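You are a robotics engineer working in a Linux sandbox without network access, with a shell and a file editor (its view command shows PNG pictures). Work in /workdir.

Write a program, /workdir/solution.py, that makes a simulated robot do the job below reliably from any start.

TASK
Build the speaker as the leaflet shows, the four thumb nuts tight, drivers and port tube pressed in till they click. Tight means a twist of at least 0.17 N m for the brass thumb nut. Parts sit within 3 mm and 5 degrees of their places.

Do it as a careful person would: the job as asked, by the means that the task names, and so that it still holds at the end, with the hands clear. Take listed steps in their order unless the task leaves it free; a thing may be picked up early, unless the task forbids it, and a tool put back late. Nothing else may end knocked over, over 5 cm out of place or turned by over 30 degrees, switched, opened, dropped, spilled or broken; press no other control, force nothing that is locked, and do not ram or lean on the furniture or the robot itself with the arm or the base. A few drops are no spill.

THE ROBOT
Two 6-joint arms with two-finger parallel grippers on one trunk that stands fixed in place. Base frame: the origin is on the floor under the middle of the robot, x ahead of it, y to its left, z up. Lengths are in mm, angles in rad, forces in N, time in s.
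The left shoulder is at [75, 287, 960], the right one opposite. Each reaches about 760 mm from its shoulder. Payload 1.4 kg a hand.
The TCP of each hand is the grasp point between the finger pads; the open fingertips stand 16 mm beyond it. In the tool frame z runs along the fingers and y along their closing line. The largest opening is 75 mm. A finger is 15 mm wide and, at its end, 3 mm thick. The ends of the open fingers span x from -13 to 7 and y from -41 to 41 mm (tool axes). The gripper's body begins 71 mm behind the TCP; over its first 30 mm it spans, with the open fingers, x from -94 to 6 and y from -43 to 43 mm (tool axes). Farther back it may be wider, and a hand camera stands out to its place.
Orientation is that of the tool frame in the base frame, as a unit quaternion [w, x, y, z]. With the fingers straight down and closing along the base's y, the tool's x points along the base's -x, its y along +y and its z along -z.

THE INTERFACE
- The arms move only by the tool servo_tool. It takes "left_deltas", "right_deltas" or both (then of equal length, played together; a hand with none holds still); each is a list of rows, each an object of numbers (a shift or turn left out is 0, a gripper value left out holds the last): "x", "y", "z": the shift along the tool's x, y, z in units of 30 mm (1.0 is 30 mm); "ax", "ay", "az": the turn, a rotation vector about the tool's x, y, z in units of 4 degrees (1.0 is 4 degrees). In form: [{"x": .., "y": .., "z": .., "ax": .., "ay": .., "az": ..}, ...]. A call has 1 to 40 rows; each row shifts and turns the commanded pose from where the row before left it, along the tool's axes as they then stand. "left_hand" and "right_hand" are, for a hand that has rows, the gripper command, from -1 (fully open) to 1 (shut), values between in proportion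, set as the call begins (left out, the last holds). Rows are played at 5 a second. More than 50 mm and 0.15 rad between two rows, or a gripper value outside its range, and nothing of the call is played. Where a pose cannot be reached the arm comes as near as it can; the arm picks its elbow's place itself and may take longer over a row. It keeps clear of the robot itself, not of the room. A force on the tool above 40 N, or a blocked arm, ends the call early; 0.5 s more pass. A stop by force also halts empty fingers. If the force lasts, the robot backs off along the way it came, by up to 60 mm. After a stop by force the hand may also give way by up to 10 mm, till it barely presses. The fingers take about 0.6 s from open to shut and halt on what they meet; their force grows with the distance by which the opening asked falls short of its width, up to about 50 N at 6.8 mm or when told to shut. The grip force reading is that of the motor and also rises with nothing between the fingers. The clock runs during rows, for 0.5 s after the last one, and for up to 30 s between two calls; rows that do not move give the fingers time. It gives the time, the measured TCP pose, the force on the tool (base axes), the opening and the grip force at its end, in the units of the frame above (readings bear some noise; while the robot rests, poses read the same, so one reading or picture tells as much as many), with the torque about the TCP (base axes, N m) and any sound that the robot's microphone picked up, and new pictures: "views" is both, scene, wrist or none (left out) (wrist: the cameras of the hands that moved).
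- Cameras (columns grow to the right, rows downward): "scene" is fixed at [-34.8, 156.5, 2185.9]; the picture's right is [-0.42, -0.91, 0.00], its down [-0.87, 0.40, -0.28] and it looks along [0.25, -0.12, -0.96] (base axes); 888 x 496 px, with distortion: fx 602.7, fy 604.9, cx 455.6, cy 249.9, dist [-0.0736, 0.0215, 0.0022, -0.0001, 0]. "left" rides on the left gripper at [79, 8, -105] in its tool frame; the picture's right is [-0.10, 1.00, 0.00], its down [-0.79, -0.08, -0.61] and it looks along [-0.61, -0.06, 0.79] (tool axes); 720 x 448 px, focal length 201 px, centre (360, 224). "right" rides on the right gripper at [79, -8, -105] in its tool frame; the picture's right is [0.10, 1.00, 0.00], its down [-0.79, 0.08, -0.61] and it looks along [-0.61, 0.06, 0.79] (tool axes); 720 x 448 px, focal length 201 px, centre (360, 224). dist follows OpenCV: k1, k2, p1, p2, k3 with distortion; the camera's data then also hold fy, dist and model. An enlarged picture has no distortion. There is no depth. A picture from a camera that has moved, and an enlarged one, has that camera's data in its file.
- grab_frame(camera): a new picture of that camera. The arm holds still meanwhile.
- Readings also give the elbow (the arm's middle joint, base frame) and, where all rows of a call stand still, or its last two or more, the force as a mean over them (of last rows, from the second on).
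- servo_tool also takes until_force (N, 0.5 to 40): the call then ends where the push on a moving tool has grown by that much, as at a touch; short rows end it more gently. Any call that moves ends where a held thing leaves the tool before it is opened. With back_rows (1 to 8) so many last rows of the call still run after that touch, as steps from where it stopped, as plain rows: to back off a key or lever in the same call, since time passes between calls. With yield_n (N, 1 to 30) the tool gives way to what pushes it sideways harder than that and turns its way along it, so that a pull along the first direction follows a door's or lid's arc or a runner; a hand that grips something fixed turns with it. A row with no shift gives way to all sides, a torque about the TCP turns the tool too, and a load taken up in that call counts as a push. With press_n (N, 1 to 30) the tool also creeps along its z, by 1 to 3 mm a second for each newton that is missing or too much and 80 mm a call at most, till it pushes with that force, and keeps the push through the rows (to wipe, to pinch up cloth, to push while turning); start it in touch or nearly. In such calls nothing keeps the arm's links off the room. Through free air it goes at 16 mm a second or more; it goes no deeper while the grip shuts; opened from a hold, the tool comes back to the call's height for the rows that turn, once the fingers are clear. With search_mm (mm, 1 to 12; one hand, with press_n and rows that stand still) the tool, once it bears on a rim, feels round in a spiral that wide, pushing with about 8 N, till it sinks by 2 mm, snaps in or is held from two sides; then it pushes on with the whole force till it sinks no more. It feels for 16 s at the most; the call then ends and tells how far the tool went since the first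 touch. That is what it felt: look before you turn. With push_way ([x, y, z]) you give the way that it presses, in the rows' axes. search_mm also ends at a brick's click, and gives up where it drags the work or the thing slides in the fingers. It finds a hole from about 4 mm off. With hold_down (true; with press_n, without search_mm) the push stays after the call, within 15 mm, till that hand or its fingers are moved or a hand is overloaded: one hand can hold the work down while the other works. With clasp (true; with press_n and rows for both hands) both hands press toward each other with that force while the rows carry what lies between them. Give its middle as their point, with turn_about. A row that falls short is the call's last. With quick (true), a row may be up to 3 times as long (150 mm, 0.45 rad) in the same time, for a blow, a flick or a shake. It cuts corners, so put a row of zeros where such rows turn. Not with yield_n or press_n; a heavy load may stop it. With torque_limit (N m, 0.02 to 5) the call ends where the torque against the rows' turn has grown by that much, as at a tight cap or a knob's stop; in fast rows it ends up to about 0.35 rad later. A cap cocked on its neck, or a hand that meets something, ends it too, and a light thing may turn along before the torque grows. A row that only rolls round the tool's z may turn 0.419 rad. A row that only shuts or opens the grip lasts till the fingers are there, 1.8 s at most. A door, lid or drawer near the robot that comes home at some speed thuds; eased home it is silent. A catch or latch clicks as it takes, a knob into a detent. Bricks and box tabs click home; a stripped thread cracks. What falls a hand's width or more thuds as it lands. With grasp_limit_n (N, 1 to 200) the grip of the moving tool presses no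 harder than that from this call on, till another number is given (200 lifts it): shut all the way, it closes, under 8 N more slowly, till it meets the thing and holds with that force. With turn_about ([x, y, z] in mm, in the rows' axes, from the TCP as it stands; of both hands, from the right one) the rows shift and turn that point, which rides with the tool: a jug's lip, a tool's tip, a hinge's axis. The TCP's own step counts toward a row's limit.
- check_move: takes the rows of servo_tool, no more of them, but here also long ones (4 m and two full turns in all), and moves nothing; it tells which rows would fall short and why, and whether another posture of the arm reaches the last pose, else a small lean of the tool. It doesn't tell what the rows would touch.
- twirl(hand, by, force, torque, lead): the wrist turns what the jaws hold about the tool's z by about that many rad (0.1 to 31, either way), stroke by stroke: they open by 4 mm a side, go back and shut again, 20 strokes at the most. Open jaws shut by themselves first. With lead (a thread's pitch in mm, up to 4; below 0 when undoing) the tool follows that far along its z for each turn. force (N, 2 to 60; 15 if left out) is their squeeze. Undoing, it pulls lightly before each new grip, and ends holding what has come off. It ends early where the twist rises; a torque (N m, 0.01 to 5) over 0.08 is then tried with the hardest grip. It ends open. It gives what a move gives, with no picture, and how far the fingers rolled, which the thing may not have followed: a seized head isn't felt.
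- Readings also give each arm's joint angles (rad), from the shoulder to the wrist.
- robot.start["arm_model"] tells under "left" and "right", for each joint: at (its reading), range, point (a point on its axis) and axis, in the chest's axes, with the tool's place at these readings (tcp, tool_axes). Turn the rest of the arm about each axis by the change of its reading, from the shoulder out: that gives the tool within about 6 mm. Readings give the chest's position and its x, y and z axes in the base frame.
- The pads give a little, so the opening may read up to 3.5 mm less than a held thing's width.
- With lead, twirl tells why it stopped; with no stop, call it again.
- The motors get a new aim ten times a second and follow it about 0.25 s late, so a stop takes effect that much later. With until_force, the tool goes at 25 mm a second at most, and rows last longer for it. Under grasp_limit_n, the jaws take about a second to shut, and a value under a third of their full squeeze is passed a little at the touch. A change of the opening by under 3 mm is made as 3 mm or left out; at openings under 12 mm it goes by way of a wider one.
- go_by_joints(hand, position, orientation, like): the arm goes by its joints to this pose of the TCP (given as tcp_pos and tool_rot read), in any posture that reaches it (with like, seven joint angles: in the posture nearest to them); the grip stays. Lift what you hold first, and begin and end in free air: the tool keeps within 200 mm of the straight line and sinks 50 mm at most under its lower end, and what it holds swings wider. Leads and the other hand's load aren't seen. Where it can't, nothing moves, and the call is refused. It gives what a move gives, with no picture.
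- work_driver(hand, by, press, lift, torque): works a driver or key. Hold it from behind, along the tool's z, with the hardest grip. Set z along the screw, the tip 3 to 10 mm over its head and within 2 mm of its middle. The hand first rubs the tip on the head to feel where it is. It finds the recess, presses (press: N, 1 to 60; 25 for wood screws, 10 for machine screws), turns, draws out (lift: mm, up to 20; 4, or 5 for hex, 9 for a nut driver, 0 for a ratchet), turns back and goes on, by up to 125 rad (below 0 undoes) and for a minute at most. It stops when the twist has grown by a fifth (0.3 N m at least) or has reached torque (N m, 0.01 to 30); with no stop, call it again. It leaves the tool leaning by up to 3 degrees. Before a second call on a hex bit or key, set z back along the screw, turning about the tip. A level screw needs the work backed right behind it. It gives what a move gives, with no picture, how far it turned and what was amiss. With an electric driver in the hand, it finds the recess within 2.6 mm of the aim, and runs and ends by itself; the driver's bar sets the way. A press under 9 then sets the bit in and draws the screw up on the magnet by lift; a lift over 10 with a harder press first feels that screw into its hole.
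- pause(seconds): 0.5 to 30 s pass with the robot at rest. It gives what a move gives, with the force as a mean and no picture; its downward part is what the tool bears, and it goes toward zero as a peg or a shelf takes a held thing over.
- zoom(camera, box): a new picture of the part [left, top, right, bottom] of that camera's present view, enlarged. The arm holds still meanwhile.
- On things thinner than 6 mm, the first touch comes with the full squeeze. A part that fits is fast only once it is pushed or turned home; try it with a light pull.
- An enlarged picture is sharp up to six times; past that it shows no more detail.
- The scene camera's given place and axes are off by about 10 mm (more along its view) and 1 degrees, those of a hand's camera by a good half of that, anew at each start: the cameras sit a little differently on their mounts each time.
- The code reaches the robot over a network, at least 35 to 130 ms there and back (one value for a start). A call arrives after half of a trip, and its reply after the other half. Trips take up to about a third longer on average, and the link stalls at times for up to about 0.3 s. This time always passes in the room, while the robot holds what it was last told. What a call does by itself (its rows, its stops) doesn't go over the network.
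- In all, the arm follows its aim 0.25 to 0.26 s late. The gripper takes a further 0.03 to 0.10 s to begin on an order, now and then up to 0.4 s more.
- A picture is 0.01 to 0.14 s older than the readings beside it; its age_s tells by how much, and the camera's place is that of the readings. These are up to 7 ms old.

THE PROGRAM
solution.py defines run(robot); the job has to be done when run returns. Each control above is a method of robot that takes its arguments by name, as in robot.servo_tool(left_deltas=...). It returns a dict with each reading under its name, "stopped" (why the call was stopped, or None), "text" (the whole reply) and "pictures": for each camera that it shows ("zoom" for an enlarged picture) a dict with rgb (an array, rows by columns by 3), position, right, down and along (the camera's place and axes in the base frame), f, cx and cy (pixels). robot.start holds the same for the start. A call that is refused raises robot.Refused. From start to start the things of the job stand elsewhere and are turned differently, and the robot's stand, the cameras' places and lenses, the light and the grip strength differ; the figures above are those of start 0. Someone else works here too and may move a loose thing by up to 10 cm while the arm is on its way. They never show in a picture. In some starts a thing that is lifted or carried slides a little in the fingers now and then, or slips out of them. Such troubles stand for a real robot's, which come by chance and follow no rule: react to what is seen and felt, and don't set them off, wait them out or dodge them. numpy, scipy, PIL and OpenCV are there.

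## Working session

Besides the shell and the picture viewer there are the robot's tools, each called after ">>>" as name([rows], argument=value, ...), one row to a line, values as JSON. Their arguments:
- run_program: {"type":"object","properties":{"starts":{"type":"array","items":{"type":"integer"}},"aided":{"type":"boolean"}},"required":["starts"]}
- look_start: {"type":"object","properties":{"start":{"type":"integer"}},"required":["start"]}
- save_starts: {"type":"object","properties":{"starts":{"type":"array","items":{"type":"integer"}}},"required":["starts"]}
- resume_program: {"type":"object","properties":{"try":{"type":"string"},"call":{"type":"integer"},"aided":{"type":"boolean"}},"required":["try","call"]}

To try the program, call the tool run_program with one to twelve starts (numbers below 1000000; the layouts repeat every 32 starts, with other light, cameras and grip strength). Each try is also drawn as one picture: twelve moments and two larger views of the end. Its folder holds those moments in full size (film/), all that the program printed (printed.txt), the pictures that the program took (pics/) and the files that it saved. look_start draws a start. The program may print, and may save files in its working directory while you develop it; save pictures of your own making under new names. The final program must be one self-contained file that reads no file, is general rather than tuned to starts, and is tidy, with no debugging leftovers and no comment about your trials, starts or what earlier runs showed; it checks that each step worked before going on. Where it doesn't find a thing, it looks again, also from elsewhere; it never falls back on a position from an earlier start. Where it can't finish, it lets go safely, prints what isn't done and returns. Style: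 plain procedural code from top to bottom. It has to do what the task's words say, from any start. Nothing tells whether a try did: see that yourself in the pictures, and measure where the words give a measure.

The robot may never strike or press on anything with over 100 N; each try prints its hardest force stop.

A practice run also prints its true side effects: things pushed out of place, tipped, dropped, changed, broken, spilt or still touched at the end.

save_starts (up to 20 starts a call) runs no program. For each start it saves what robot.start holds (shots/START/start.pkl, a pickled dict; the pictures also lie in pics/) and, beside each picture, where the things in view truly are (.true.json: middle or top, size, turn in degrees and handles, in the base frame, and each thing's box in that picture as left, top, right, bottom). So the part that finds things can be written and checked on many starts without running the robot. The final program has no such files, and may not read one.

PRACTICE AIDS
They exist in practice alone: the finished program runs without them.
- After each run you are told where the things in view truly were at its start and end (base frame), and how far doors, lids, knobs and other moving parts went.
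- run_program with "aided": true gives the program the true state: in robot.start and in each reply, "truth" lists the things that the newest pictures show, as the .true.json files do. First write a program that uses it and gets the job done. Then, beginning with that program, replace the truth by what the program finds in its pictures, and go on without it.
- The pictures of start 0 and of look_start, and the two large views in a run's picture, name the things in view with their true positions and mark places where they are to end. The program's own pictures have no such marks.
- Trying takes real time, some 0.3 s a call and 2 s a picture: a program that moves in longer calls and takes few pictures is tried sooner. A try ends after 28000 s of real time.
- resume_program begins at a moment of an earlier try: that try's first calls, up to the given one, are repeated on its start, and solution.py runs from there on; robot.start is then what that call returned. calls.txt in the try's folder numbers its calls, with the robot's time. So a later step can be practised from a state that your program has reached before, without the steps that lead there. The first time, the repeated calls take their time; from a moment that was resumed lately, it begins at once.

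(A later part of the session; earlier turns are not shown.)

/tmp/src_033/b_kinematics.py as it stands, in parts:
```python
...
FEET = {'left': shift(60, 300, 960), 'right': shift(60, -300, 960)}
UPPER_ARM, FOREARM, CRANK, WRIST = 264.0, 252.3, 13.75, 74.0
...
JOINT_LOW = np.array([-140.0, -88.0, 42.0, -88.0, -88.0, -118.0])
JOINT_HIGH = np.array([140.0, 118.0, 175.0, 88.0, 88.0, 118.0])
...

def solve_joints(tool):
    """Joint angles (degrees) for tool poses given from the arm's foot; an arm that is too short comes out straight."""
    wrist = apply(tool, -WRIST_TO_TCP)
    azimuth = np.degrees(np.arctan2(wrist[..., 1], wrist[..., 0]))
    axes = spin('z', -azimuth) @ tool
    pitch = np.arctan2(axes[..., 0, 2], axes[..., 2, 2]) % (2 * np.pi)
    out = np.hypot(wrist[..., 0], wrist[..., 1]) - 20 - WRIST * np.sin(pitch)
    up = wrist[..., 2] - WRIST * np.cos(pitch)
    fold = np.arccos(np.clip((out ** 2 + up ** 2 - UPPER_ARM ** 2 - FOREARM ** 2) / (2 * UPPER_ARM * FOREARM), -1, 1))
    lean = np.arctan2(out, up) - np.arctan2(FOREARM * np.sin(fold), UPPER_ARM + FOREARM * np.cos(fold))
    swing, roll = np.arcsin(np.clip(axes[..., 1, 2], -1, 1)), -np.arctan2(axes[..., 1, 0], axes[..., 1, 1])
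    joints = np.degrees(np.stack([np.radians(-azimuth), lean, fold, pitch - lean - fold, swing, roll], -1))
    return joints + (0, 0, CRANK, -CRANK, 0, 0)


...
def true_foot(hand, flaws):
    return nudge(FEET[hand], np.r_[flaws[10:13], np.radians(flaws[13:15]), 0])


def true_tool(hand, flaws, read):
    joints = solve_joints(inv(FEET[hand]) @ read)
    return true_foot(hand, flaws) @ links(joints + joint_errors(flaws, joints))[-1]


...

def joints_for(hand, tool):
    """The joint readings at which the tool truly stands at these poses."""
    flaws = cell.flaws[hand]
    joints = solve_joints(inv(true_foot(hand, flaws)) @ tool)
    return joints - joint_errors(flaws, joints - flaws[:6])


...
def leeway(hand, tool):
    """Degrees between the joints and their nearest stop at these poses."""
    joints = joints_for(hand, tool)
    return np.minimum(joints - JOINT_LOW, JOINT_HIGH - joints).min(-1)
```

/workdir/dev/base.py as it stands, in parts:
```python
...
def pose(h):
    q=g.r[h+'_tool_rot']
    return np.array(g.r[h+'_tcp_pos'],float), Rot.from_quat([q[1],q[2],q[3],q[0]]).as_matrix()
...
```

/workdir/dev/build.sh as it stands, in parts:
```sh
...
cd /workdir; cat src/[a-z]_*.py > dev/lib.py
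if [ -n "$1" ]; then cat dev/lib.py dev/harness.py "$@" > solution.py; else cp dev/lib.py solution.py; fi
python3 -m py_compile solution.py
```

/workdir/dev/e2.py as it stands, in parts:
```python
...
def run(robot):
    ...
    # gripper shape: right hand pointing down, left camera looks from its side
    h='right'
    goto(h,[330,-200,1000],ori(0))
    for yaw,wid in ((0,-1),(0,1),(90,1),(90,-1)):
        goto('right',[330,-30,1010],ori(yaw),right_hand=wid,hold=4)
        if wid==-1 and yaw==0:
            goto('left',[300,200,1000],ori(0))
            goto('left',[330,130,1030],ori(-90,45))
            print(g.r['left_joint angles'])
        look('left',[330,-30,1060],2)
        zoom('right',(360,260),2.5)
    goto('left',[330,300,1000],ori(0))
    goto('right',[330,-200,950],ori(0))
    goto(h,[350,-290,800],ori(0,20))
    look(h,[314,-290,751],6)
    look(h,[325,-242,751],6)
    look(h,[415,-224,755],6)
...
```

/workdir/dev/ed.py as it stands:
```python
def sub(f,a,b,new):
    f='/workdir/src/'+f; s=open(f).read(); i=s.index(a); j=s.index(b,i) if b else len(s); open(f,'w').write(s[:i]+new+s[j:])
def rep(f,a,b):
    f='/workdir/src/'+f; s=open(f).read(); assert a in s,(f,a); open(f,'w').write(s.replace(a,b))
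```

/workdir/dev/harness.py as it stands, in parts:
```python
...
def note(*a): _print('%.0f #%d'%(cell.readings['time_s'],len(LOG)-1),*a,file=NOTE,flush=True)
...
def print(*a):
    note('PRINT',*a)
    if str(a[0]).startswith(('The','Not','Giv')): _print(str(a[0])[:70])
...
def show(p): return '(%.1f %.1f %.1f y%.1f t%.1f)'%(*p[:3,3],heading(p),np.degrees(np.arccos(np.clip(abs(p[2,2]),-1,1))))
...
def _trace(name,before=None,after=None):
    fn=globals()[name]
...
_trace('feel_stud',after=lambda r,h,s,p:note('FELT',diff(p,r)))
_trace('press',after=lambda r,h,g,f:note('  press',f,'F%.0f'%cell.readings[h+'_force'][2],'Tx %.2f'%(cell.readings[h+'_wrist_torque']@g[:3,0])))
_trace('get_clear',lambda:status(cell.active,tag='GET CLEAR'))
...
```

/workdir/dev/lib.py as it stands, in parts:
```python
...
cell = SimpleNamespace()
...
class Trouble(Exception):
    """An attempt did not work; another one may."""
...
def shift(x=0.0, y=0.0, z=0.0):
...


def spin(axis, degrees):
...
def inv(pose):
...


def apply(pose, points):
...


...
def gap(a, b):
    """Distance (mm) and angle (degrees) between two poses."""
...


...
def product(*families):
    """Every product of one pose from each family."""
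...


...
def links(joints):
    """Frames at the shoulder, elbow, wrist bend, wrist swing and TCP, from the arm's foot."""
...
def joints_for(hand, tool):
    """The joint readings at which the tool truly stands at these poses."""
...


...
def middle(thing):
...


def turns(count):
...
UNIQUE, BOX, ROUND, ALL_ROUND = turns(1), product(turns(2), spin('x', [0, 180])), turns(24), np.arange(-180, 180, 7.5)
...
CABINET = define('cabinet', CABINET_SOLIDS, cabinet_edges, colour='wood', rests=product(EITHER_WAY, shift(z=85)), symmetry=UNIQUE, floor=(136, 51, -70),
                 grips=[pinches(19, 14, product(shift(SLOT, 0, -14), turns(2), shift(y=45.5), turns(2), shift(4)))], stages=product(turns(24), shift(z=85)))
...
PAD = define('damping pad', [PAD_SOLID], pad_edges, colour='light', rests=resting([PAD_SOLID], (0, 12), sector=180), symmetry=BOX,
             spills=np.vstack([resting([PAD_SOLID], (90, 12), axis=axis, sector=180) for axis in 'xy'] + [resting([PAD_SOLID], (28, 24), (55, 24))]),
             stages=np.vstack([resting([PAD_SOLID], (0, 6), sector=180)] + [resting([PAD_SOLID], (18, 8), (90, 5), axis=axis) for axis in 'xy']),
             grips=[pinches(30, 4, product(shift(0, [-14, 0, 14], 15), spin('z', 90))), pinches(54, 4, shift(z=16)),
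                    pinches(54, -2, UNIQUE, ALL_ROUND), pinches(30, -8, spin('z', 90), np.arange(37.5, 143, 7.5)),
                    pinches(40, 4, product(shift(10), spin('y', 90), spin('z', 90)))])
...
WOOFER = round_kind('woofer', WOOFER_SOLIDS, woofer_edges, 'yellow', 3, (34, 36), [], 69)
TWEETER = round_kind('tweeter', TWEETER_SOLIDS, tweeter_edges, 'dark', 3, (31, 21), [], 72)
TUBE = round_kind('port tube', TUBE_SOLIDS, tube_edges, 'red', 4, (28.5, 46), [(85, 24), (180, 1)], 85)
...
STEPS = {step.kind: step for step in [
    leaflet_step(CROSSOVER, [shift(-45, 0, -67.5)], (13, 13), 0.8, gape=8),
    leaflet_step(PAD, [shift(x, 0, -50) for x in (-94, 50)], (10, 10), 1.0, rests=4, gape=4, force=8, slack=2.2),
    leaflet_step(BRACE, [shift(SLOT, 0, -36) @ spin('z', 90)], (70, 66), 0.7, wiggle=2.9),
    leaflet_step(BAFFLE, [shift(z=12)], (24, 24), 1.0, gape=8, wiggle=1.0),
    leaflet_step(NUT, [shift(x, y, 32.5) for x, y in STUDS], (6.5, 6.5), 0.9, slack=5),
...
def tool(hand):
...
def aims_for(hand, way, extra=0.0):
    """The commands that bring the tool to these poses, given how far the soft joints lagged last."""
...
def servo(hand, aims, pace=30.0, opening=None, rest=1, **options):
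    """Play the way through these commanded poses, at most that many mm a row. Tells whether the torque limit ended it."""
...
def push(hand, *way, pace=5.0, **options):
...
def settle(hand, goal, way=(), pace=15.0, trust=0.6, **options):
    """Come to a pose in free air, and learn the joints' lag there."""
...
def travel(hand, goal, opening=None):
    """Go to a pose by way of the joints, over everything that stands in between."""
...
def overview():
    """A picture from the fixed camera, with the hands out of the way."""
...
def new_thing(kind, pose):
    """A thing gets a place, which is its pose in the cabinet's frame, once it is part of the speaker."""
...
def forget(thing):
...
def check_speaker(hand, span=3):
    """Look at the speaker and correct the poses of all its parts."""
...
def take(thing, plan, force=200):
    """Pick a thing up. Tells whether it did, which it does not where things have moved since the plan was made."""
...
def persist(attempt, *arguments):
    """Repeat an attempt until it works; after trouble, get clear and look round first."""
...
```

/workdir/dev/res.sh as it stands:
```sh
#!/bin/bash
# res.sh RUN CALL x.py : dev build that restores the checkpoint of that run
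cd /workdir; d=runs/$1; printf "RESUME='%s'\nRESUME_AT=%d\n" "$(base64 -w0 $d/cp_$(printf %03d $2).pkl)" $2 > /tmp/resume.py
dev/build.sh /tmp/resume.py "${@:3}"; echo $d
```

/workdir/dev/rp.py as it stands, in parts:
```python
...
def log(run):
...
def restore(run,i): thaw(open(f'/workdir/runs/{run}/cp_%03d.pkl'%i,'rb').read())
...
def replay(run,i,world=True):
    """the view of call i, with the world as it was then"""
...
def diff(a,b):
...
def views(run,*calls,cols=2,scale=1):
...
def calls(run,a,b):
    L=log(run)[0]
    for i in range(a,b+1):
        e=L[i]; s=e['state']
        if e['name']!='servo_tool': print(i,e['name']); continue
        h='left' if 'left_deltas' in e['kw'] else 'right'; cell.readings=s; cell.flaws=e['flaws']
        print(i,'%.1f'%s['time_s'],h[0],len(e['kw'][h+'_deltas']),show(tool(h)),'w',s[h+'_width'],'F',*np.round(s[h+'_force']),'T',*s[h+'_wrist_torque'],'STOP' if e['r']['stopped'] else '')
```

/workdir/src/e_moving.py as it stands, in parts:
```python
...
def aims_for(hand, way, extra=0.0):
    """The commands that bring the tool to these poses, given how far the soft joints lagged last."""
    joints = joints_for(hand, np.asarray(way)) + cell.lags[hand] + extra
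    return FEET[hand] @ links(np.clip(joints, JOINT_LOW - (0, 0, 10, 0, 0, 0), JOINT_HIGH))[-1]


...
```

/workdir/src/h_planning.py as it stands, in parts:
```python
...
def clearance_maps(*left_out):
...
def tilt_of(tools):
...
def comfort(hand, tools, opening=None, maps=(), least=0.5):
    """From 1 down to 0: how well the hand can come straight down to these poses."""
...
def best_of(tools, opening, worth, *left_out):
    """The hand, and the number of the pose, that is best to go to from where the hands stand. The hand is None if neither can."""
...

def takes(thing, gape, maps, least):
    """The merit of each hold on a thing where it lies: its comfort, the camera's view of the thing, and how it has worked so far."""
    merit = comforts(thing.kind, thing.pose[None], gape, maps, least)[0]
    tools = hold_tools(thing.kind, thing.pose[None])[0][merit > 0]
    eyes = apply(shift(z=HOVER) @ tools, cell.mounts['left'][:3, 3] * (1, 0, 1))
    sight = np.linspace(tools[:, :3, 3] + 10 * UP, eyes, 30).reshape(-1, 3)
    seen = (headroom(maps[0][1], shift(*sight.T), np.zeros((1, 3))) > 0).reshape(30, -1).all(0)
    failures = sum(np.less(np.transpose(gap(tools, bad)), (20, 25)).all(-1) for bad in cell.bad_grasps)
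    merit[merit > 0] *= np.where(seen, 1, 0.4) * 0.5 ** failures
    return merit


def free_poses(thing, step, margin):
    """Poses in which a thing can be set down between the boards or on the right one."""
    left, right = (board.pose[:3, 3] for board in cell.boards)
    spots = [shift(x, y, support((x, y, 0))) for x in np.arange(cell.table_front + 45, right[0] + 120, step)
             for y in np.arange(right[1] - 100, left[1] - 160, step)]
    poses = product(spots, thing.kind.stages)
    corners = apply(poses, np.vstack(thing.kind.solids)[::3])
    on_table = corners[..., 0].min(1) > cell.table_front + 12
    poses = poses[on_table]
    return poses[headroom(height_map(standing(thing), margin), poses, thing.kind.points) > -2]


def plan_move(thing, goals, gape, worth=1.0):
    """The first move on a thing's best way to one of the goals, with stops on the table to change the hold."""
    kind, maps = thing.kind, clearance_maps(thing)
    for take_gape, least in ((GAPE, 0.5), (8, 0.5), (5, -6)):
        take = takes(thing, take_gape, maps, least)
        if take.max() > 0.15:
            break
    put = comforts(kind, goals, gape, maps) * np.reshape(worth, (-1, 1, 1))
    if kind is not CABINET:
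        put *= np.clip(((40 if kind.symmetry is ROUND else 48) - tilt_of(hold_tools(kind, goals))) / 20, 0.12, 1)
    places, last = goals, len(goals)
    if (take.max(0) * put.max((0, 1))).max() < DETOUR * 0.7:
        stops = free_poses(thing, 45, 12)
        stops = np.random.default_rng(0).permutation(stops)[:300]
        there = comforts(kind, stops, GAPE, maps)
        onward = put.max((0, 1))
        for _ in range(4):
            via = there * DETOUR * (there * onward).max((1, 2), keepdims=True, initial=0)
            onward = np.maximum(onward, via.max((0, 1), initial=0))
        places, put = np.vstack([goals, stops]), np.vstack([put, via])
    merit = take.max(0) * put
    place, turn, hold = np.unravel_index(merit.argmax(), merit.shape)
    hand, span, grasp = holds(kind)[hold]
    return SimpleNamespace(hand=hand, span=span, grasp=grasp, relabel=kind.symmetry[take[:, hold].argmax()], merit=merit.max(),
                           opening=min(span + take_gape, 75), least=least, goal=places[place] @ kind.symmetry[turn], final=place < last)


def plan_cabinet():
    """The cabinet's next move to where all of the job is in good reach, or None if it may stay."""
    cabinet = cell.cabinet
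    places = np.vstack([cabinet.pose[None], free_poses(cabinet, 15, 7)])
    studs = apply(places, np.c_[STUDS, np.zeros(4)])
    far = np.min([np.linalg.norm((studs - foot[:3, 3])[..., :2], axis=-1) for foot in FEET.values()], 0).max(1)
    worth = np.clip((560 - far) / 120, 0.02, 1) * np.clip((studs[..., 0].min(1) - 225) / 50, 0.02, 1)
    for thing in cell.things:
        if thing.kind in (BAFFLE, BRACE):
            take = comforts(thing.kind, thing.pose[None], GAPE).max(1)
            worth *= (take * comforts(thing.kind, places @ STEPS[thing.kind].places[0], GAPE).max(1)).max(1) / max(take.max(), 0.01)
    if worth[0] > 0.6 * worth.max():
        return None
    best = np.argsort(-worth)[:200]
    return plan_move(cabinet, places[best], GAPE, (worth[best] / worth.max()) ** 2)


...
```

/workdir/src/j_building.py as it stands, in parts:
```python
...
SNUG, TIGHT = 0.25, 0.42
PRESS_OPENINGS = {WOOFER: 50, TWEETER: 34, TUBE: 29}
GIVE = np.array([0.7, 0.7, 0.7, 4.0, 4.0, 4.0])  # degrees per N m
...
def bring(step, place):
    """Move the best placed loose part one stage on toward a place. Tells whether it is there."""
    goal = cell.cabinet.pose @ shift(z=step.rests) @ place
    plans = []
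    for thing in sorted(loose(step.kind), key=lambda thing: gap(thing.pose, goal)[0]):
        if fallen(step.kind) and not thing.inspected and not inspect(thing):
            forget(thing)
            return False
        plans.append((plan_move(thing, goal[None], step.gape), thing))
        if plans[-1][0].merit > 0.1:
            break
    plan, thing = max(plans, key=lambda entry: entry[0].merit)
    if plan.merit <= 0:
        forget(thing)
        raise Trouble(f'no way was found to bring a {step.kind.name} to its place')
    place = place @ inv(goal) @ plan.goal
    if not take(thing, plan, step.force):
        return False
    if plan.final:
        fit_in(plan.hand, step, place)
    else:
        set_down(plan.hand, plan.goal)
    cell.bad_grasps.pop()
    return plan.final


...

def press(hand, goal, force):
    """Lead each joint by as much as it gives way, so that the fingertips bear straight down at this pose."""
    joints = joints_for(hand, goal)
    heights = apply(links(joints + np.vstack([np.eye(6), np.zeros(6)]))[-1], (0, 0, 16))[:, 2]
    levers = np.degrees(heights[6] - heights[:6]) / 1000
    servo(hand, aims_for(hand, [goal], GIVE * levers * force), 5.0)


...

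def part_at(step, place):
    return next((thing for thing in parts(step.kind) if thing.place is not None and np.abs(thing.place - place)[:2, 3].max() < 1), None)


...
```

View /workdir/dev/a.png

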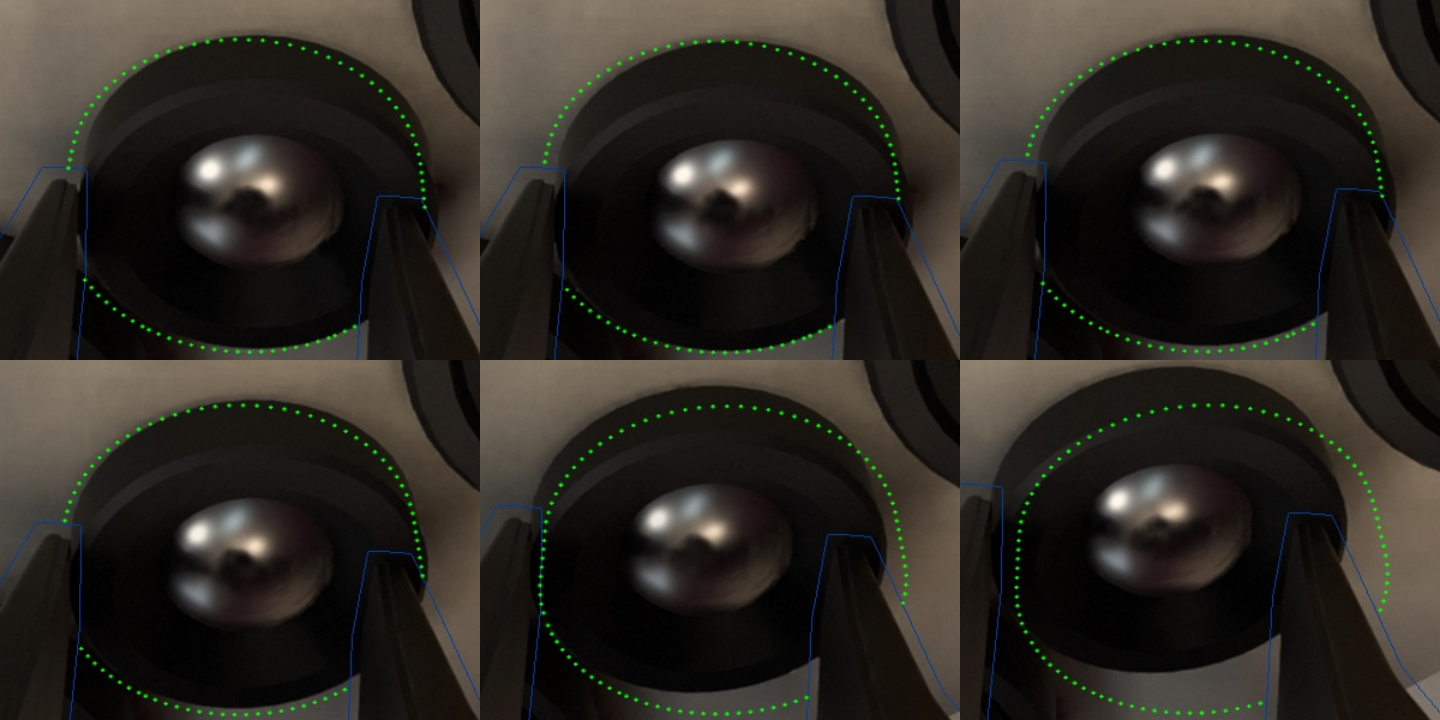

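```bash
cd /workdir && python3 - <<'E'
import glob,re
for d in sorted(glob.glob('runs/03[45]_*')):
    out=d[5:]+':'
    for l in open(d+'/note.txt'):
        w=l.split()
        if 'CHECKPOINT press' in l: out+='  '+w[4][:2].upper()
        elif len(w)>6 and w[2]=='press' : out+=' %d/%d'%(int(w[4][1:]),1000*float(w[6])/max(int(w[4][1:]),1))
        elif len(w)>2 and w[2]=='pressed': out+='+' if w[3]=='True' else 'x'
    print(out[:420])
E
```

```text
034_start65:
034_start79:
034_start87:
035_start65:  WO 12/-5 15/-6 17/11+  WO 12/-2 16/-3 17/-5+  TW 10/-16 15/-19 19/-16 22/-16 26/-16 27/-20+  PO 11/0 15/0 18/1+
035_start67:  WO 11/0 15/0 17/21+  WO 13/2 14/1 18/-1 21/-7+  TW 10/5 14/0 18/-10+  PO 12/0 15/0 17/-2 21/-10+
035_start69:  WO 10/-8 16/1 19/1 22/-4+  WO 11/-6 16/0 17/-21+  TW 12/-12 15/-16 19/-18 23/-15 25/-18 26/-20x  TW 10/-17 14/-20 18/-17 22/-17 24/-17 26/-22x  TW 11/-18 15/-18 19/-17 24/-15 25/-18 27/-20x  TW 13/-16 17/-15 20/-15 23/-16 25/-17 27/-18x  TW 11/-20 16/-18 20/-15 23/-16 24/-20 29/-21x  TW 12/-6 13/-20+  PO 10/-2 15/0 20/-2 22/0 25/-7+
035_start72:  WO 11/9 13/3 16/6 21/-5+  WO 11/2 14/-4 17/-2 22/1+  TW 10/-6 13/-6 16/-1+  PO 10/9 14/9 17/0+
035_start74:  WO 12/1 15/0 19/0+  WO 12/0 14/-2 18/-5+  TW 10/0 16/3 18/0+  PO 11/1 15/4 19/1+
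035_start76:  WO 12/0 16/-4 18/15+  WO 9/2 15/-3 17/1 22/-8+  TW 11/-3 14/0 18/1+  PO 10/-2 16/-2 17/8+
035_start79:  WO 11/0 14/1 16/0 20/-11+  WO 10/-7 14/-5 17/0 20/7+  TW 11/-7 14/-4 18/0 20/0+  PO 8/-13 13/-11 18/-8 21/-10 24/-12 27/-11x  PO 12/1 15/0 17/-11+
035_start85:
```

```bash
cd /workdir/dev && python3 - <<'E'
from ed import *
sub('j_building.py','def press(hand, goal, force):','def part_at(','''def bear_down(hand, goal):
    """Press the fingertips down at this pose, harder and harder until something clicks. Each joint is led by as much as it gives way.
    Tells where along the closing line the load lay."""
    heights = apply(links(joints_for(hand, goal) + np.vstack([np.eye(6), np.zeros(6)]))[-1], (0, 0, 16))[:, 2]
    levers = np.degrees(heights[6] - heights[:6]) / 1000
    settle(hand, shift(z=7) @ goal)
    for force in (3, *range(12, 46, 4)):
        servo(hand, aims_for(hand, [goal], GIVE * levers * force), 5.0)
        load, torque = cell.readings[hand + '_force'][2], cell.readings[hand + '_wrist_torque'] @ goal[:3, 0]
        if 'snap' in cell.sounds or load > 29 or gap(tool(hand), goal)[0] > 9:
            break
    push(hand, goal, shift(z=35) @ goal, pace=12)
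    return -1000 * torque / max(load, 15)


def press_home(thing):
    """Press on a part's flange with both fingertips. Where only one bore on it, move over and press again. Tells whether it clicked."""
    opening = PRESS_OPENINGS[thing.kind]
    grasps = product(ROUND, spin('y', 180 - np.array([0, 5, 10, 15, 20, 30])), shift(z=-16))
    tools = thing.pose @ grasps
    hand, choice = best_of(shift(z=4) @ tools, opening, luck(tools) / (1 + ((tilt_of(tools) - 10) / 8) ** 2), thing)
    if hand is None:
        raise Trouble(f'the {thing.kind.name} is out of reach')
    travel(hand, shift(z=22) @ tools[choice], opening)
    check_speaker(hand, 5)
    goal, cell.sounds = thing.pose @ grasps[choice], ''
    aside = bear_down(hand, goal)
    if 'snap' not in cell.sounds:
        cell.bad_grasps.append(goal)
        bear_down(hand, goal @ shift(y=aside / 6))
    thing.done = 'snap' in cell.sounds
    return thing.done


''')
rep('j_building.py','{WOOFER: 50, TWEETER: 34, TUBE: 29}','{WOOFER: 47, TWEETER: 30, TUBE: 26}')
rep('h_planning.py','''    failures = sum(np.less(np.transpose(gap(tools, bad)), (20, 25)).all(-1) for bad in cell.bad_grasps)
    merit[merit > 0] *= np.where(seen, 1, 0.4) * 0.5 ** failures
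''','''    merit[merit > 0] *= np.where(seen, 1, 0.4) * luck(tools)
''')
rep('h_planning.py','''def takes(thing,''','''def luck(tools):
    """1, halved for each time that the tool has failed near these poses."""
    return 0.5 ** sum(np.less(np.transpose(gap(tools, bad)), (20, 25)).all(-1) for bad in cell.bad_grasps)


def takes(thing,''')
s=open('harness.py').read()
i=s.index("_trace('press',"); j=s.index('\n',i)
s=s[:i]+"_trace('servo',after=lambda r,h,a,*b,**k:sys._getframe(2).f_code.co_name=='bear_down' and note('  press 0','F%.0f'%cell.readings[h+'_force'][2],'Tx %.2f'%(cell.readings[h+'_wrist_torque']@tool(h)[:3,0])))"+s[j:]
open('harness.py','w').write(s)
E
./nt.sh 035_start74 255 282; cat > t1.py <<'E'
from rp import *
run='035_start74'; L=log(run)[0]
replay(run,[i for i in range(250,272) if L[i]['name']=='zoom'][-1])
calls(run,266,280)
print(show(cell.cabinet.pose))
E
./build.sh dev/x0.py; python3 t1.py
```

```text
#257 taken F [ 0.8 0.5 -2.2] T [-0.02 -0.01 -0.02] w 20.1 g 55.3 
#262 off [0.6 -1.0 29.7|0.4 -0.3 -0.0] F [ 1. -3. -1.] w 20.1
#263 off [0.1 0.5 25.3|-0.0 -0.1 0.1] F [ 2. -3. -2.] w 20.1
#263 PECK
#264 off [0.6 0.8 23.7|0.2 -0.3 0.2] F [ 0. -1. 1.] w 20.1
#265 off [1.1 1.2 24.6|0.2 -0.2 -0.0] F [ 4. -9. 1.] w 20.1
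#267 off [0.6 0.6 27.4|0.0 0.2 0.1] F [ 2. -3. -2.] w 20.1
#267 PECK
#268 off [0.1 -1.2 23.4|0.1 -0.2 -0.0] F [ 0. -3. 0.] w 20.1
#269 off [-0.2 -2.2 19.7|0.1 -0.1 -0.3] F [ 2. -4. -1.] w 20.1
#270 off [-0.6 -0.6 4.0|-0.0 0.2 -0.4] F [-0. 0. -0.] w 20.1
#270 let go F [-0.5 0.3 -0.4] T [ 0.02 0.06 -0.04] w 20.1 g 55.1 
#274 CHECKPOINT fill thumb nut real 577 cpu 40
#275 STOP servo_tool stopped in row 3 (left hand): the force on the tool passed its limit at 40 N (the readings are from after the stop); the commanded pose is now the me
#275 PRINT stopped in row 3 (left hand): the force on the tool passed its limit at 40 N (the readings are from after the stop); the commanded pose is now the measured one
#275 GET CLEAR F [-4.4 7.8 -1.1] T [-0.03 -0.05 -0.02] w 25.1 g 0.1 
#277 LOOK AGAIN
#278 CHECKPOINT fill thumb nut real 587 cpu 40
#280 TAKE thumb nut (554.6 -222.0 753.6 y4.5 t3.2) right span 23.9 (554.7 -223.5 760.5 y79.1 t7.2) merit 0.74 final (476.3 -214.1 857.5 y119.3 t0.0)
266 632.4 l 2 (404.2 -105.0 878.5 y-165.4 t29.9) w 20.1 F 4.0 -7.0 -0.0 T 0.06 0.08 -0.02 
267 634.8 l 9 (402.8 -104.8 870.2 y-165.6 t29.7) w 20.1 F 2.0 -3.0 -2.0 T 0.01 0.03 -0.03 
268 636.4 l 5 (401.6 -104.5 866.2 y-165.5 t29.8) w 20.1 F 0.0 -3.0 0.0 T -0.1 0.07 -0.1 
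269 638.0 l 5 (400.5 -104.5 862.5 y-165.9 t29.8) w 20.1 F 2.0 -4.0 -1.0 T 0.04 -0.02 -0.09 
270 639.7 l 5 (401.9 -103.8 846.8 y-166.1 t29.7) w 20.1 F -0.0 0.0 -0.0 T 0.02 0.06 -0.04 
271 640.9 l 3 (401.2 -104.6 843.9 y-166.5 t29.3) w 19.8 F 0.0 -2.0 -1.0 T -0.13 0.05 -0.05 
272 642.1 l 2 (402.2 -106.3 847.1 y-166.3 t29.5) w 25.1 F 1.0 0.0 1.0 T -0.03 0.03 -0.01 
273 644.0 l 6 (390.5 -90.4 872.7 y-169.2 t28.2) w 25.1 F 4.0 -5.0 1.0 T 0.03 0.04 0.01 
274 zoom
275 645.4 l 38 (381.7 -76.4 856.8 y-171.4 t28.0) w 25.1 F -4.0 8.0 -1.0 T -0.03 -0.05 -0.02 STOP
276 647.2 l 6 (379.4 -68.2 849.6 y-172.2 t29.6) w 25.1 F 3.0 -4.0 7.0 T 0.08 0.03 0.0 
277 go_by_joints
278 zoom
279 655.8 l 35 (194.9 439.6 1042.1 y-134.2 t22.3) w 25.1 F 1.0 0.0 0.0 T -0.01 0.01 -0.01 
280 zoom
(405.5 -104.9 825.7 y-75.9 t0.3)
```

```bash
cd /workdir/dev && cat > t1.py <<'E'
from rp import *
run='035_start74'; L=log(run)[0]
for i in range(270,277):
    e=L[i]; s=e['state']
    if e['name']=='servo_tool':
        rows=e['kw']['left_deltas']
        print(i,np.round(np.degrees(s['left_joint angles']),1),'sum',np.round(np.sum([[r.get(k,0) for k in('x','y','z','ax','ay','az')] for r in rows[:6]],0)*(30,30,30,4,4,4),1), e['r']['text'][:230].replace('\n',' | '))
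views(run,261,274)
E
python3 t1.py
```

```text
270 [ 55.3  59.6   0.   45.1  63.4 117.9  66.2] sum [10.4  0.2 18.3 -0.  -0.   0. ] time_s: 639.7 | left_tcp_pos: [397.7, -113.1, 850.9] | left_tool_rot: [0.258, -0.116, 0.959, 0.03] | left_force: [-0.5, 0.3, -0.4] | left_wrist_torque: [0.02, 0.06, -0.04] | left_width: 20.1 | left_grasp_force: 55.1 | left_joint angles: [0.965,
271 [ 55.4  61.1   0.   42.8  65.1 117.8  66.2] sum [ 6.4  3.9  2.3 -1.3  1.4  1.4] time_s: 640.9 | left_tcp_pos: [396.9, -113.9, 848.0] | left_tool_rot: [0.254, -0.114, 0.96, 0.035] | left_force: [0.5, -1.6, -1.1] | left_wrist_torque: [-0.13, 0.05, -0.05] | left_width: 19.8 | left_grasp_force: 56.0 | left_joint angles: [0.967
272 [ 55.4  61.4   0.   41.6  65.7 117.8  66.2] sum [0. 0. 0. 0. 0. 0.] time_s: 642.1 | left_tcp_pos: [397.9, -115.6, 851.2] | left_tool_rot: [0.256, -0.115, 0.959, 0.032] | left_force: [0.6, 0.5, 0.6] | left_mean force: [-0.93, 1.84, -0.23] | left_wrist_torque: [-0.03, 0.03, -0.01] | left_width: 25.1 | left_grasp_
273 [ 55.4  64.5   0.   29.3  80.2 117.8  66.1] sum [ -5.1  21.5 -24.4  -5.3   2.4   3.1] time_s: 644.0 | left_tcp_pos: [386.3, -98.8, 876.4] | left_tool_rot: [0.234, -0.102, 0.964, 0.074] | left_force: [3.6, -5.4, 1.3] | left_wrist_torque: [0.03, 0.04, 0.01] | left_width: 25.1 | left_grasp_force: 0.1 | left_joint angles: [0.967, 1.
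275 [ 55.4  66.6   0.   29.1  83.6 118.   66. ] sum [-26.7  59.9   7.   -5.4   4.6   1.1] time_s: 645.4 | left_tcp_pos: [377.5, -84.6, 860.2] | left_tool_rot: [0.214, -0.092, 0.966, 0.113] | left_force: [-4.4, 7.8, -1.1] | left_wrist_torque: [-0.03, -0.05, -0.02] | left_width: 25.1 | left_grasp_force: 0.1 | left_joint angles: [0.967
276 [ 55.5  66.4   0.   31.7  83.6 119.5  66.5] sum [29.  23.9 32.2 -8.6  3.8  5. ] time_s: 647.2 | left_tcp_pos: [375.3, -76.3, 852.9] | left_tool_rot: [0.216, -0.09, 0.963, 0.135] | left_force: [2.6, -3.5, 6.6] | left_wrist_torque: [0.08, 0.03, 0.0] | left_width: 25.1 | left_grasp_force: 0.1 | left_joint angles: [0.969, 1.15Traceback (most recent call last):
  File "/workdir/dev/t1.py", line 8, in <module>
    views(run,261,274)
    ~~~~~^^^^^^^^^^^^^
  File "/workdir/dev/rp.py", line 57, in views
    v=replay(run,i); im=draw(v,[t for t in cell.things if t.kind is not BOARD],hide=True); cv2.putText(im,str(i),(5,20),0,0.6,(255,255,0),2); ims.append(im)
  File "/workdir/dev/rp.py", line 32, in replay
    e=log(run)[0][i]; h=e['kw']['camera']
                        ~~~~~~~^^^^^^^^^^
KeyError: 'camera'
```

View /workdir/dev/a.png

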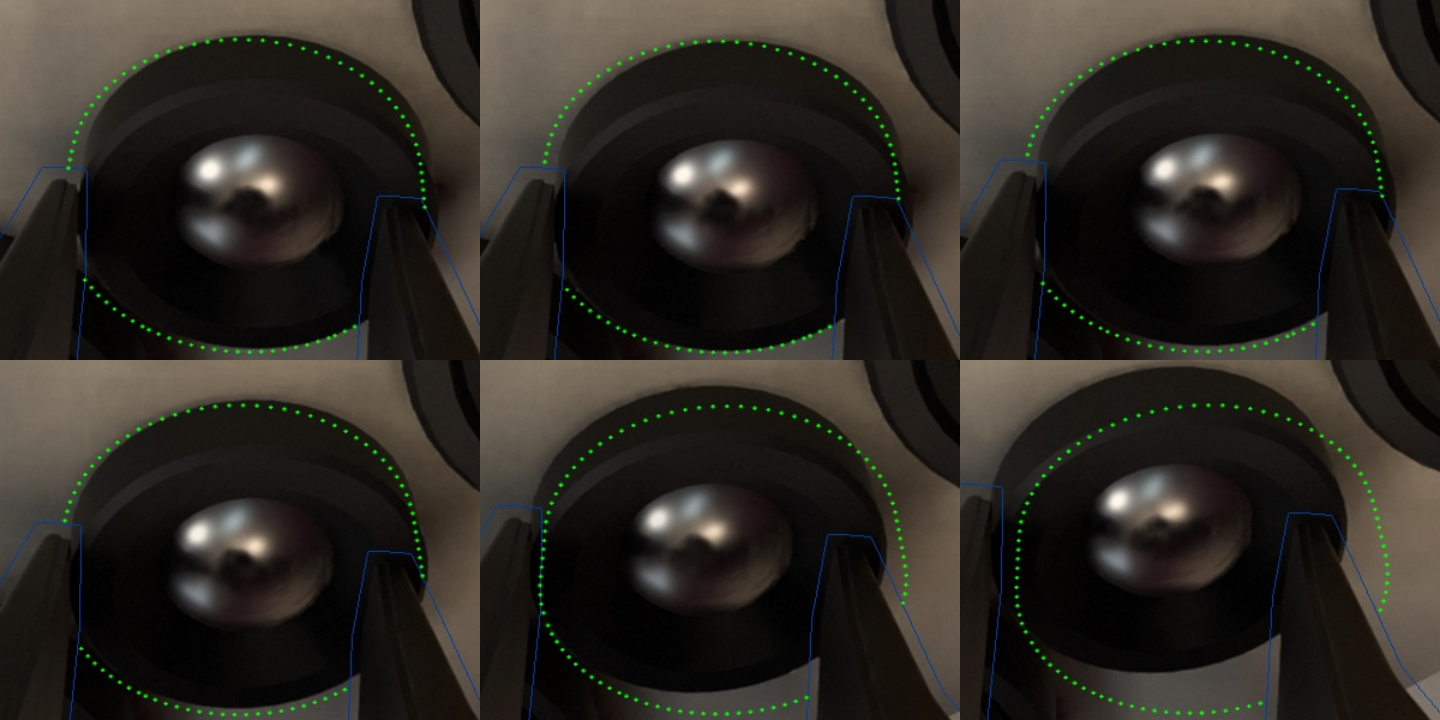

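```bash
cd /workdir/dev && python3 - <<'E'
from ed import *
rep('b_kinematics.py','''def solve_joints(tool):
    """Joint angles (degrees) for tool poses given from the arm's foot; an arm that is too short comes out straight."""''','''def solve_joints(tool, straightest=CRANK):
    """Joint angles (degrees) for tool poses given from the arm's foot. An arm that is too short keeps the height and stays closer in."""''')
rep('b_kinematics.py','''    up = wrist[..., 2] - WRIST * np.cos(pitch)
''','''    up = wrist[..., 2] - WRIST * np.cos(pitch)
    longest = abs(UPPER_ARM + FOREARM * np.exp(1j * np.radians(straightest - CRANK)))
    out = np.minimum(out, np.sqrt(np.maximum(longest ** 2 - up ** 2, 0)))
''')
rep('b_kinematics.py','''def joints_for(hand, tool):
    """The joint readings at which the tool truly stands at these poses."""
    flaws = cell.flaws[hand]
    joints = solve_joints(inv(true_foot(hand, flaws)) @ tool)''','''def joints_for(hand, tool, straightest=CRANK):
    """The joint readings at which the tool truly stands at these poses."""
    flaws = cell.flaws[hand]
    joints = solve_joints(inv(true_foot(hand, flaws)) @ tool, straightest + flaws[2])''')
rep('e_moving.py','''    joints = joints_for(hand, np.asarray(way)) + cell.lags[hand] + extra
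    return FEET[hand] @ links(np.clip(joints, JOINT_LOW - (0, 0, 10, 0, 0, 0), JOINT_HIGH))[-1]''','''    joints = joints_for(hand, np.asarray(way), JOINT_LOW[2] - 8) + cell.lags[hand] + extra
    return FEET[hand] @ links(np.clip(joints, JOINT_LOW - (0, 0, 16, 0, 0, 0), JOINT_HIGH))[-1]''')
E
./build.sh dev/x0.py; cat > t1.py <<'E'
from rp import *
run='035_start74'; L=log(run)[0]
replay(run,274); print(cell.flaws['left'][:10])
cell.readings=L[272]['state']; cell.lags['left']*=0; here=tool('left')
way=shift(z=[0,8,30,55,80,120])@here
for w,a in zip(way,aims_for('left',way)): print(diff(w,true_tool('left',cell.flaws['left'],a)),np.round(solve_joints(inv(FEET['left'])@a)),leeway('left',w))
E
python3 t1.py; ./nt.sh 035_start72 140 200 150 | head -60
```

```text
[-0.96 -0.73  1.85  0.41 -0.08 -0.08  1.88 -4.69 10.22 14.  ]
[-0.0 -0.0 0.0|-0.0 0.0 -0.0] [55. 61. 42. 65. 28. 66.] -0.1876475903780559
[-0.0 -0.0 0.0|-0.0 0.0 -0.0] [55. 61. 40. 67. 28. 66.] -2.1211485933114957
[-1.2 1.7 0.0|-0.0 -0.0 -0.0] [55. 61. 35. 72. 28. 66.] -9.120561102270287
[-6.4 8.8 0.0|-0.0 -0.0 -0.0] [55. 58. 35. 75. 28. 66.] -27.02727383125454
[-12.4 17.2 -0.0|-0.0 -0.0 -0.0] [55. 55. 35. 78. 28. 66.] -27.05043150842983
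[-24.1 33.4 -0.0|-0.0 -0.0 -0.0] [55. 50. 35. 83. 28. 66.] -27.095079714817324
#140 INSPECT damping pad (344.8 492.1 767.1 y0.0 t0.0)
#146 refit damping pad 0.64 n114 [0.9 -2.7 0.5|-3.7 0.9 -0.5]
#146 refit damping pad 0.64 n115 [0.1 -0.7 -0.8|-0.4 -0.4 0.1]
#146 refit damping pad 0.64 n115 [0.1 -0.8 -0.5|-0.9 0.2 -0.0]
#146 refit damping pad 0.64 n115 [0.0 0.0 -0.0|0.1 0.1 0.1]
#146 inspected True (345.6 490.2 768.1 y66.3 t0.9) up 1.00 TRUE ['368 488 768 y-114 t0', '509 172 775 y-121 t0']
#146 TAKE damping pad (345.6 490.2 768.1 y66.3 t0.9) left span 30 (331.5 496.0 795.1 y156.2 t6.5) merit 0.98 final (417.8 52.6 779.0 y-120.5 t0.0)
#149 refit damping pad 0.73 n130 [-0.7 0.1 0.5|-1.8 -2.4 -0.1]
#152 taken F [ 2.9 2.4 -0.6] T [ 0.02 -0.04 -0.02] w 29.6 g 10.1 
#155 refit damping pad 0.66 n83 [0.1 -0.3 -0.8|-1.4 -2.5 -0.9]
#156 STOP servo_tool stopped in row 8 (left hand): the held thing left the tool; the commanded pose is now the measured one
#156 PRINT stopped in row 8 (left hand): the held thing left the tool; the commanded pose is now the measured one; trying again
#156 GET CLEAR F [-0.9 1.2 -1.2] T [ 0.01 -0.03 -0.02] w 0.0 g 39.4 
#156 FORGET damping pad (415.7 53.6 793.1 y-120.9 t0.5)
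#159 LOOK AGAIN
#160 CHECKPOINT fill damping pad real 337 cpu 35
#162 CHANGED damping pad ['(318.0 492.0 768.0 y0.0 t0.0)', '(410.0 60.0 775.0 y0.0 t0.0)', '(374.0 504.0 768.0 y0.0 t0.0)', '(286.0 620.0 760.0 y0.0 t
#162 INSPECT damping pad (318.0 492.0 768.0 y0.0 t0.0)
#168 refit damping pad 0.27 n48 [-6.5 0.0 3.1|0.5 -0.4 0.3]
#168 refit damping pad 0.22 n39 [0.2 3.5 -0.1|-1.6 -0.6 -1.3]
#168 refit damping pad 0.05 n7 [4.9 4.6 1.5|0.1 -0.4 0.2]
#168 refit damping pad 0.40 n75 [-0.1 0.1 -0.1|0.1 -0.1 -0.1]
#168 inspected False (318.0 492.0 768.0 y0.0 t0.0) up 1.00 TRUE ['440 59 779 y-121 t53', '509 172 775 y-121 t0']
#168 INSPECT damping pad (410.0 60.0 775.0 y0.0 t0.0)
#174 refit damping pad 0.25 n42 [3.2 -4.8 0.2|-0.1 -0.5 -1.5]
#174 refit damping pad 0.46 n79 [-0.2 5.1 2.6|0.2 -0.2 -0.2]
#174 refit damping pad 0.48 n79 [2.3 3.7 3.5|0.4 -0.3 0.3]
#174 refit damping pad 0.33 n53 [5.5 -3.3 0.8|-1.7 -1.7 -0.5]
#174 refit damping pad 0.60 n100 [0.2 -0.4 -0.3|-1.9 -1.2 0.5]
#174 inspected True (418.7 58.2 772.6 y59.1 t5.3) up 1.00 TRUE ['440 59 779 y-121 t53', '509 172 775 y-121 t0']
#176 TAKE damping pad (418.7 58.2 772.6 y59.1 t5.3) left span 30 (406.5 68.4 799.3 y149.8 t9.2) merit 0.89 final (417.6 52.9 779.0 y-120.6 t0.0)
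#178 refit damping pad 0.53 n71 [3.8 -5.2 -0.2|0.1 0.0 -0.9]
#179 refit damping pad 0.40 n49 [0.2 0.1 0.9|6.2 -2.6 0.3]
#179 FORGET damping pad (418.7 58.2 772.6 y59.1 t5.3)
#179 PRINT the damping pad is not where it was; trying again
#179 GET CLEAR F [0.2 0.8 0.5] T [ 0.01 0.01 -0.01] w 43.7 g 0.1 
#181 LOOK AGAIN
#182 CHECKPOINT fill damping pad real 382 cpu 40
#184 CHANGED damping pad ['(294.0 620.0 760.0 y0.0 t0.0)'] TRUE ['440 59 779 y-121 t53', '509 172 775 y-121 t0'] cab ['466 100 794 y-121 t0'] (446.8 1
#184 INSPECT damping pad (294.0 620.0 760.0 y0.0 t0.0)
#187 STOP servo_tool stopped in row 4 (left hand): the arm was blocked; the commanded pose is now the measured one
#187 PRINT stopped in row 4 (left hand): the arm was blocked; the commanded pose is now the measured one; trying again
#187 GET CLEAR F [ 0.2 -0.4 -0.3] T [ 0. -0.01 0.02] w 59.6 g 0.0 
#189 LOOK AGAIN
#190 CHECKPOINT fill damping pad real 394 cpu 42
#192 CHANGED damping pad [] TRUE ['440 59 779 y-121 t53', '509 172 775 y-121 t0'] cab ['466 100 794 y-121 t0'] (446.8 103.2 794.5 y0.0 t0.0)
#192 INSPECT damping pad (418.7 58.2 775.0 y0.0 t0.0)
#198 refit damping pad 0.20 n33 [-1.4 3.5 -0.3|0.0 -1.8 1.0]
#198 refit damping pad 0.19 n31 [3.3 8.3 -0.1|0.6 0.5 -0.7]
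#198 refit damping pad 0.43 n69 [-1.8 5.4 -1.9|0.4 0.4 1.0]
#198 refit damping pad 0.41 n67 [0.8 0.6 -1.3|0.1 -0.1 -0.5]
#198 refit damping pad 0.47 n76 [-0.0 -0.0 -0.0|0.1 -0.1 0.0]
#198 inspected True (423.3 63.9 780.1 y60.9 t2.8) up 1.00 TRUE ['440 59 779 y-121 t53', '509 172 775 y-121 t0']
```

```bash
cd /workdir/dev && python3 - <<'E'
from ed import *
rep('h_planning.py','''def free_poses(thing, step, margin):
    """Poses in which a thing can be set down between the boards or on the right one."""''','''def free_poses(thing, step, margin, stages=None):
    """Poses in which a thing can be set down between the boards or on the right one."""''')
rep('h_planning.py','poses = product(spots, thing.kind.stages)','poses = product(spots, thing.kind.stages if stages is None else stages)')
rep('h_planning.py','''merit=merit.max(),
                           opening=min(span + take_gape, 75), least=least,''','''merit=merit.max(), ease=take.max(),
                           opening=min(span + take_gape, 75), least=least,''')
rep('h_planning.py','''def plan_cabinet():''','''def plan_rough(thing):
    """A move for a part that none of its grips fits: across its middle anyhow, and onto open ground as it lies. None if there is none."""
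    at, points = middle(thing), apply(thing.pose, thing.kind.points)
    tools = product(shift(*at), turns(24), spin('y', 180 - np.arange(-15, 50, 10)), shift(z=[-12, -20]))
    spans = 2 * np.abs(apply(inv(tools), points)[..., 1]).max(1)
    stops = free_poses(thing, 45, 25, product(turns(12), shift(-at[0], -at[1], -points[:, 2].min()), thing.pose))
    for opening in range(20, 76, 5):
        hand, choice = best_of(tools, opening, luck(tools) * (spans < opening - 2), thing)
        if hand and len(stops):
            grasp = inv(thing.pose) @ tools[choice]
            return SimpleNamespace(hand=hand, span=spans[choice], grasp=grasp, relabel=np.eye(4), opening=opening, least=0, final=False,
                                   goal=stops[comfort(hand, stops @ grasp, opening, clearance_maps(thing)).argmax()], merit=1.0)
    return None


def plan_cabinet():''')
rep('j_building.py','''    if plan.merit <= 0:
        forget(thing)''','''    if plan.ease < 0.03 or plan.merit <= 0:
        plan = plan_rough(thing) or plan
    if plan.merit <= 0:
        forget(thing)''')
E
./build.sh dev/x0.py; cat > t1.py <<'E'
from rp import *
import time
run='035_start72'
restore(run,160)
p=new_thing(PAD,np.eye(4))
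cab=cell.cabinet.pose
# the true pad relative to the true cabinet
true_cab=shift(466,100,794)@spin('z',-121); at=apply(inv(true_cab),np.array([440,59,779.]))+CABINET.middle; print(at)
for sign in(1,-1):
    p.pose=cab@shift(*at)@spin('y',53*sign)
    t=time.time(); plan=plan_move(p,(cab@shift(50,0,-46))[None],4); print(plan.merit,plan.ease,time.time()-t)
    t=time.time(); r=plan_rough(p); print(r and (r.hand,r.span,r.opening,show(inv(cab)@p.pose@r.grasp),show(r.goal)),time.time()-t)
E
python3 t1.py
```

```text
[ 40.53  -1.17 -45.5 ]
0.0 0.0 1.7872695922851562
('left', np.float64(47.16837434597403), 50, '(40.6 -4.3 -33.9 y-89.4 t15.0)', '(343.7 182.8 761.6 y179.4 t53.0)') 0.48928236961364746
0.0 0.0 1.9272375106811523
('left', np.float64(47.16837434597403), 50, '(40.6 -4.3 -33.9 y-89.4 t15.0)', '(343.7 182.8 762.4 y179.4 t53.0)') 0.4338362216949463
```

```bash
cd /workdir/dev && python3 - <<'E'
from ed import *
rep('h_planning.py','''    for opening in range(20, 76, 5):
        hand, choice = best_of(tools, opening, luck(tools) * (spans < opening - 2), thing)
''','''    for spare, opening in np.mgrid[10:0:-7, 25:76:5].reshape(2, -1).T.tolist():
        hand, choice = best_of(tools, opening, luck(tools) * (spans < opening - spare), thing)
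''')
E
./build.sh dev/x0.py; python3 t1.py; cat > xp.py <<'E'

ATTEMPTS=8
def build():
    cell.overview=overview()
    step=STEPS[PAD]
    persist(fill,step,step.places[1])
E
cd ..; dev/res.sh 035_start72 160 dev/xp.py
```

```text
[ 40.53  -1.17 -45.5 ]
0.0 0.0 1.7943964004516602
('left', np.float64(47.16837434597403), 60, '(40.6 -4.3 -33.9 y-89.4 t15.0)', '(343.7 182.8 761.6 y179.4 t53.0)') 0.4537663459777832
0.0 0.0 1.7305238246917725
('left', np.float64(47.16837434597403), 60, '(40.6 -4.3 -33.9 y-89.4 t15.0)', '(343.7 182.8 762.4 y179.4 t53.0)') 0.5503778457641602
runs/035_start72
```

>>> resume_program(try="runs/035_start72", call=160, aided=true)

```text
start 72: the program ran to its end; ended at 560 s after 79 calls; force stops 0; side effects: none; picture: runs/037_start72/film.png
truly, at the start (base frame, mm): speaker cabinet middle [493.0, 88.0, 794.0], turned -173.0 degrees; crossover middle [431.0, 221.0, 761.0], turned 14.0 degrees; window brace middle [448.0, 471.0, 782.0], turned -86.0 degrees; damping pad middle [368.0, 488.0, 768.0], turned -114.0 degrees; damping pad middle [362.0, 349.0, 768.0], turned 96.0 degrees; speaker baffle middle [572.0, 395.0, 768.0], turned -86.0 degrees; woofer middle [585.0, -146.0, 768.0], turned 38.0 degrees; woofer middle [510.0, -253.0, 768.0], turned 30.0 degrees; tweeter middle [390.0, -69.0, 753.0], turned -114.0 degrees; port tube middle [484.0, -355.0, 765.0], turned -119.0 degrees; brass thumb nut middle [527.0, -71.0, 747.0], turned 173.0 degrees; brass thumb nut middle [481.0, -170.0, 755.0], turned 56.0 degrees; brass thumb nut middle [652.0, -296.0, 755.0], turned 51.0 degrees; brass thumb nut middle [591.0, -251.0, 755.0], turned 175.0 degrees; cabinet parts board middle [484.0, 389.0, 753.0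], turned -86.0 degrees; driver parts board middle [506.0, -262.0, 746.0], turned -90.0 degrees
truly, at the end (base frame, mm): speaker cabinet middle [466.0, 100.0, 794.0], turned -121.0 degrees; crossover middle [485.0, 132.0, 769.0], turned -121.0 degrees; window brace middle [448.0, 471.0, 782.0], turned -86.0 degrees; damping pad middle [434.0, 50.0, 775.0], turned -122.0 degrees; damping pad middle [509.0, 172.0, 775.0], turned -121.0 degrees; speaker baffle middle [572.0, 395.0, 768.0], turned -86.0 degrees; woofer middle [585.0, -146.0, 768.0], turned 38.0 degrees; woofer middle [510.0, -253.0, 768.0], turned 30.0 degrees; tweeter middle [390.0, -69.0, 753.0], turned -114.0 degrees; port tube middle [484.0, -355.0, 765.0], turned -119.0 degrees; brass thumb nut middle [527.0, -71.0, 747.0], turned 173.0 degrees; brass thumb nut middle [481.0, -170.0, 755.0], turned 56.0 degrees; brass thumb nut middle [652.0, -296.0, 755.0], turned 51.0 degrees; brass thumb nut middle [591.0, -251.0, 755.0], turned 175.0 degrees; cabinet parts board middle [484.0, 389.0, 753.0], turned -86.0 degrees
Not done: window brace, baffle, thumb nut, thumb nut, thumb nut, thumb
t 560 real 263 from 00:47
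```

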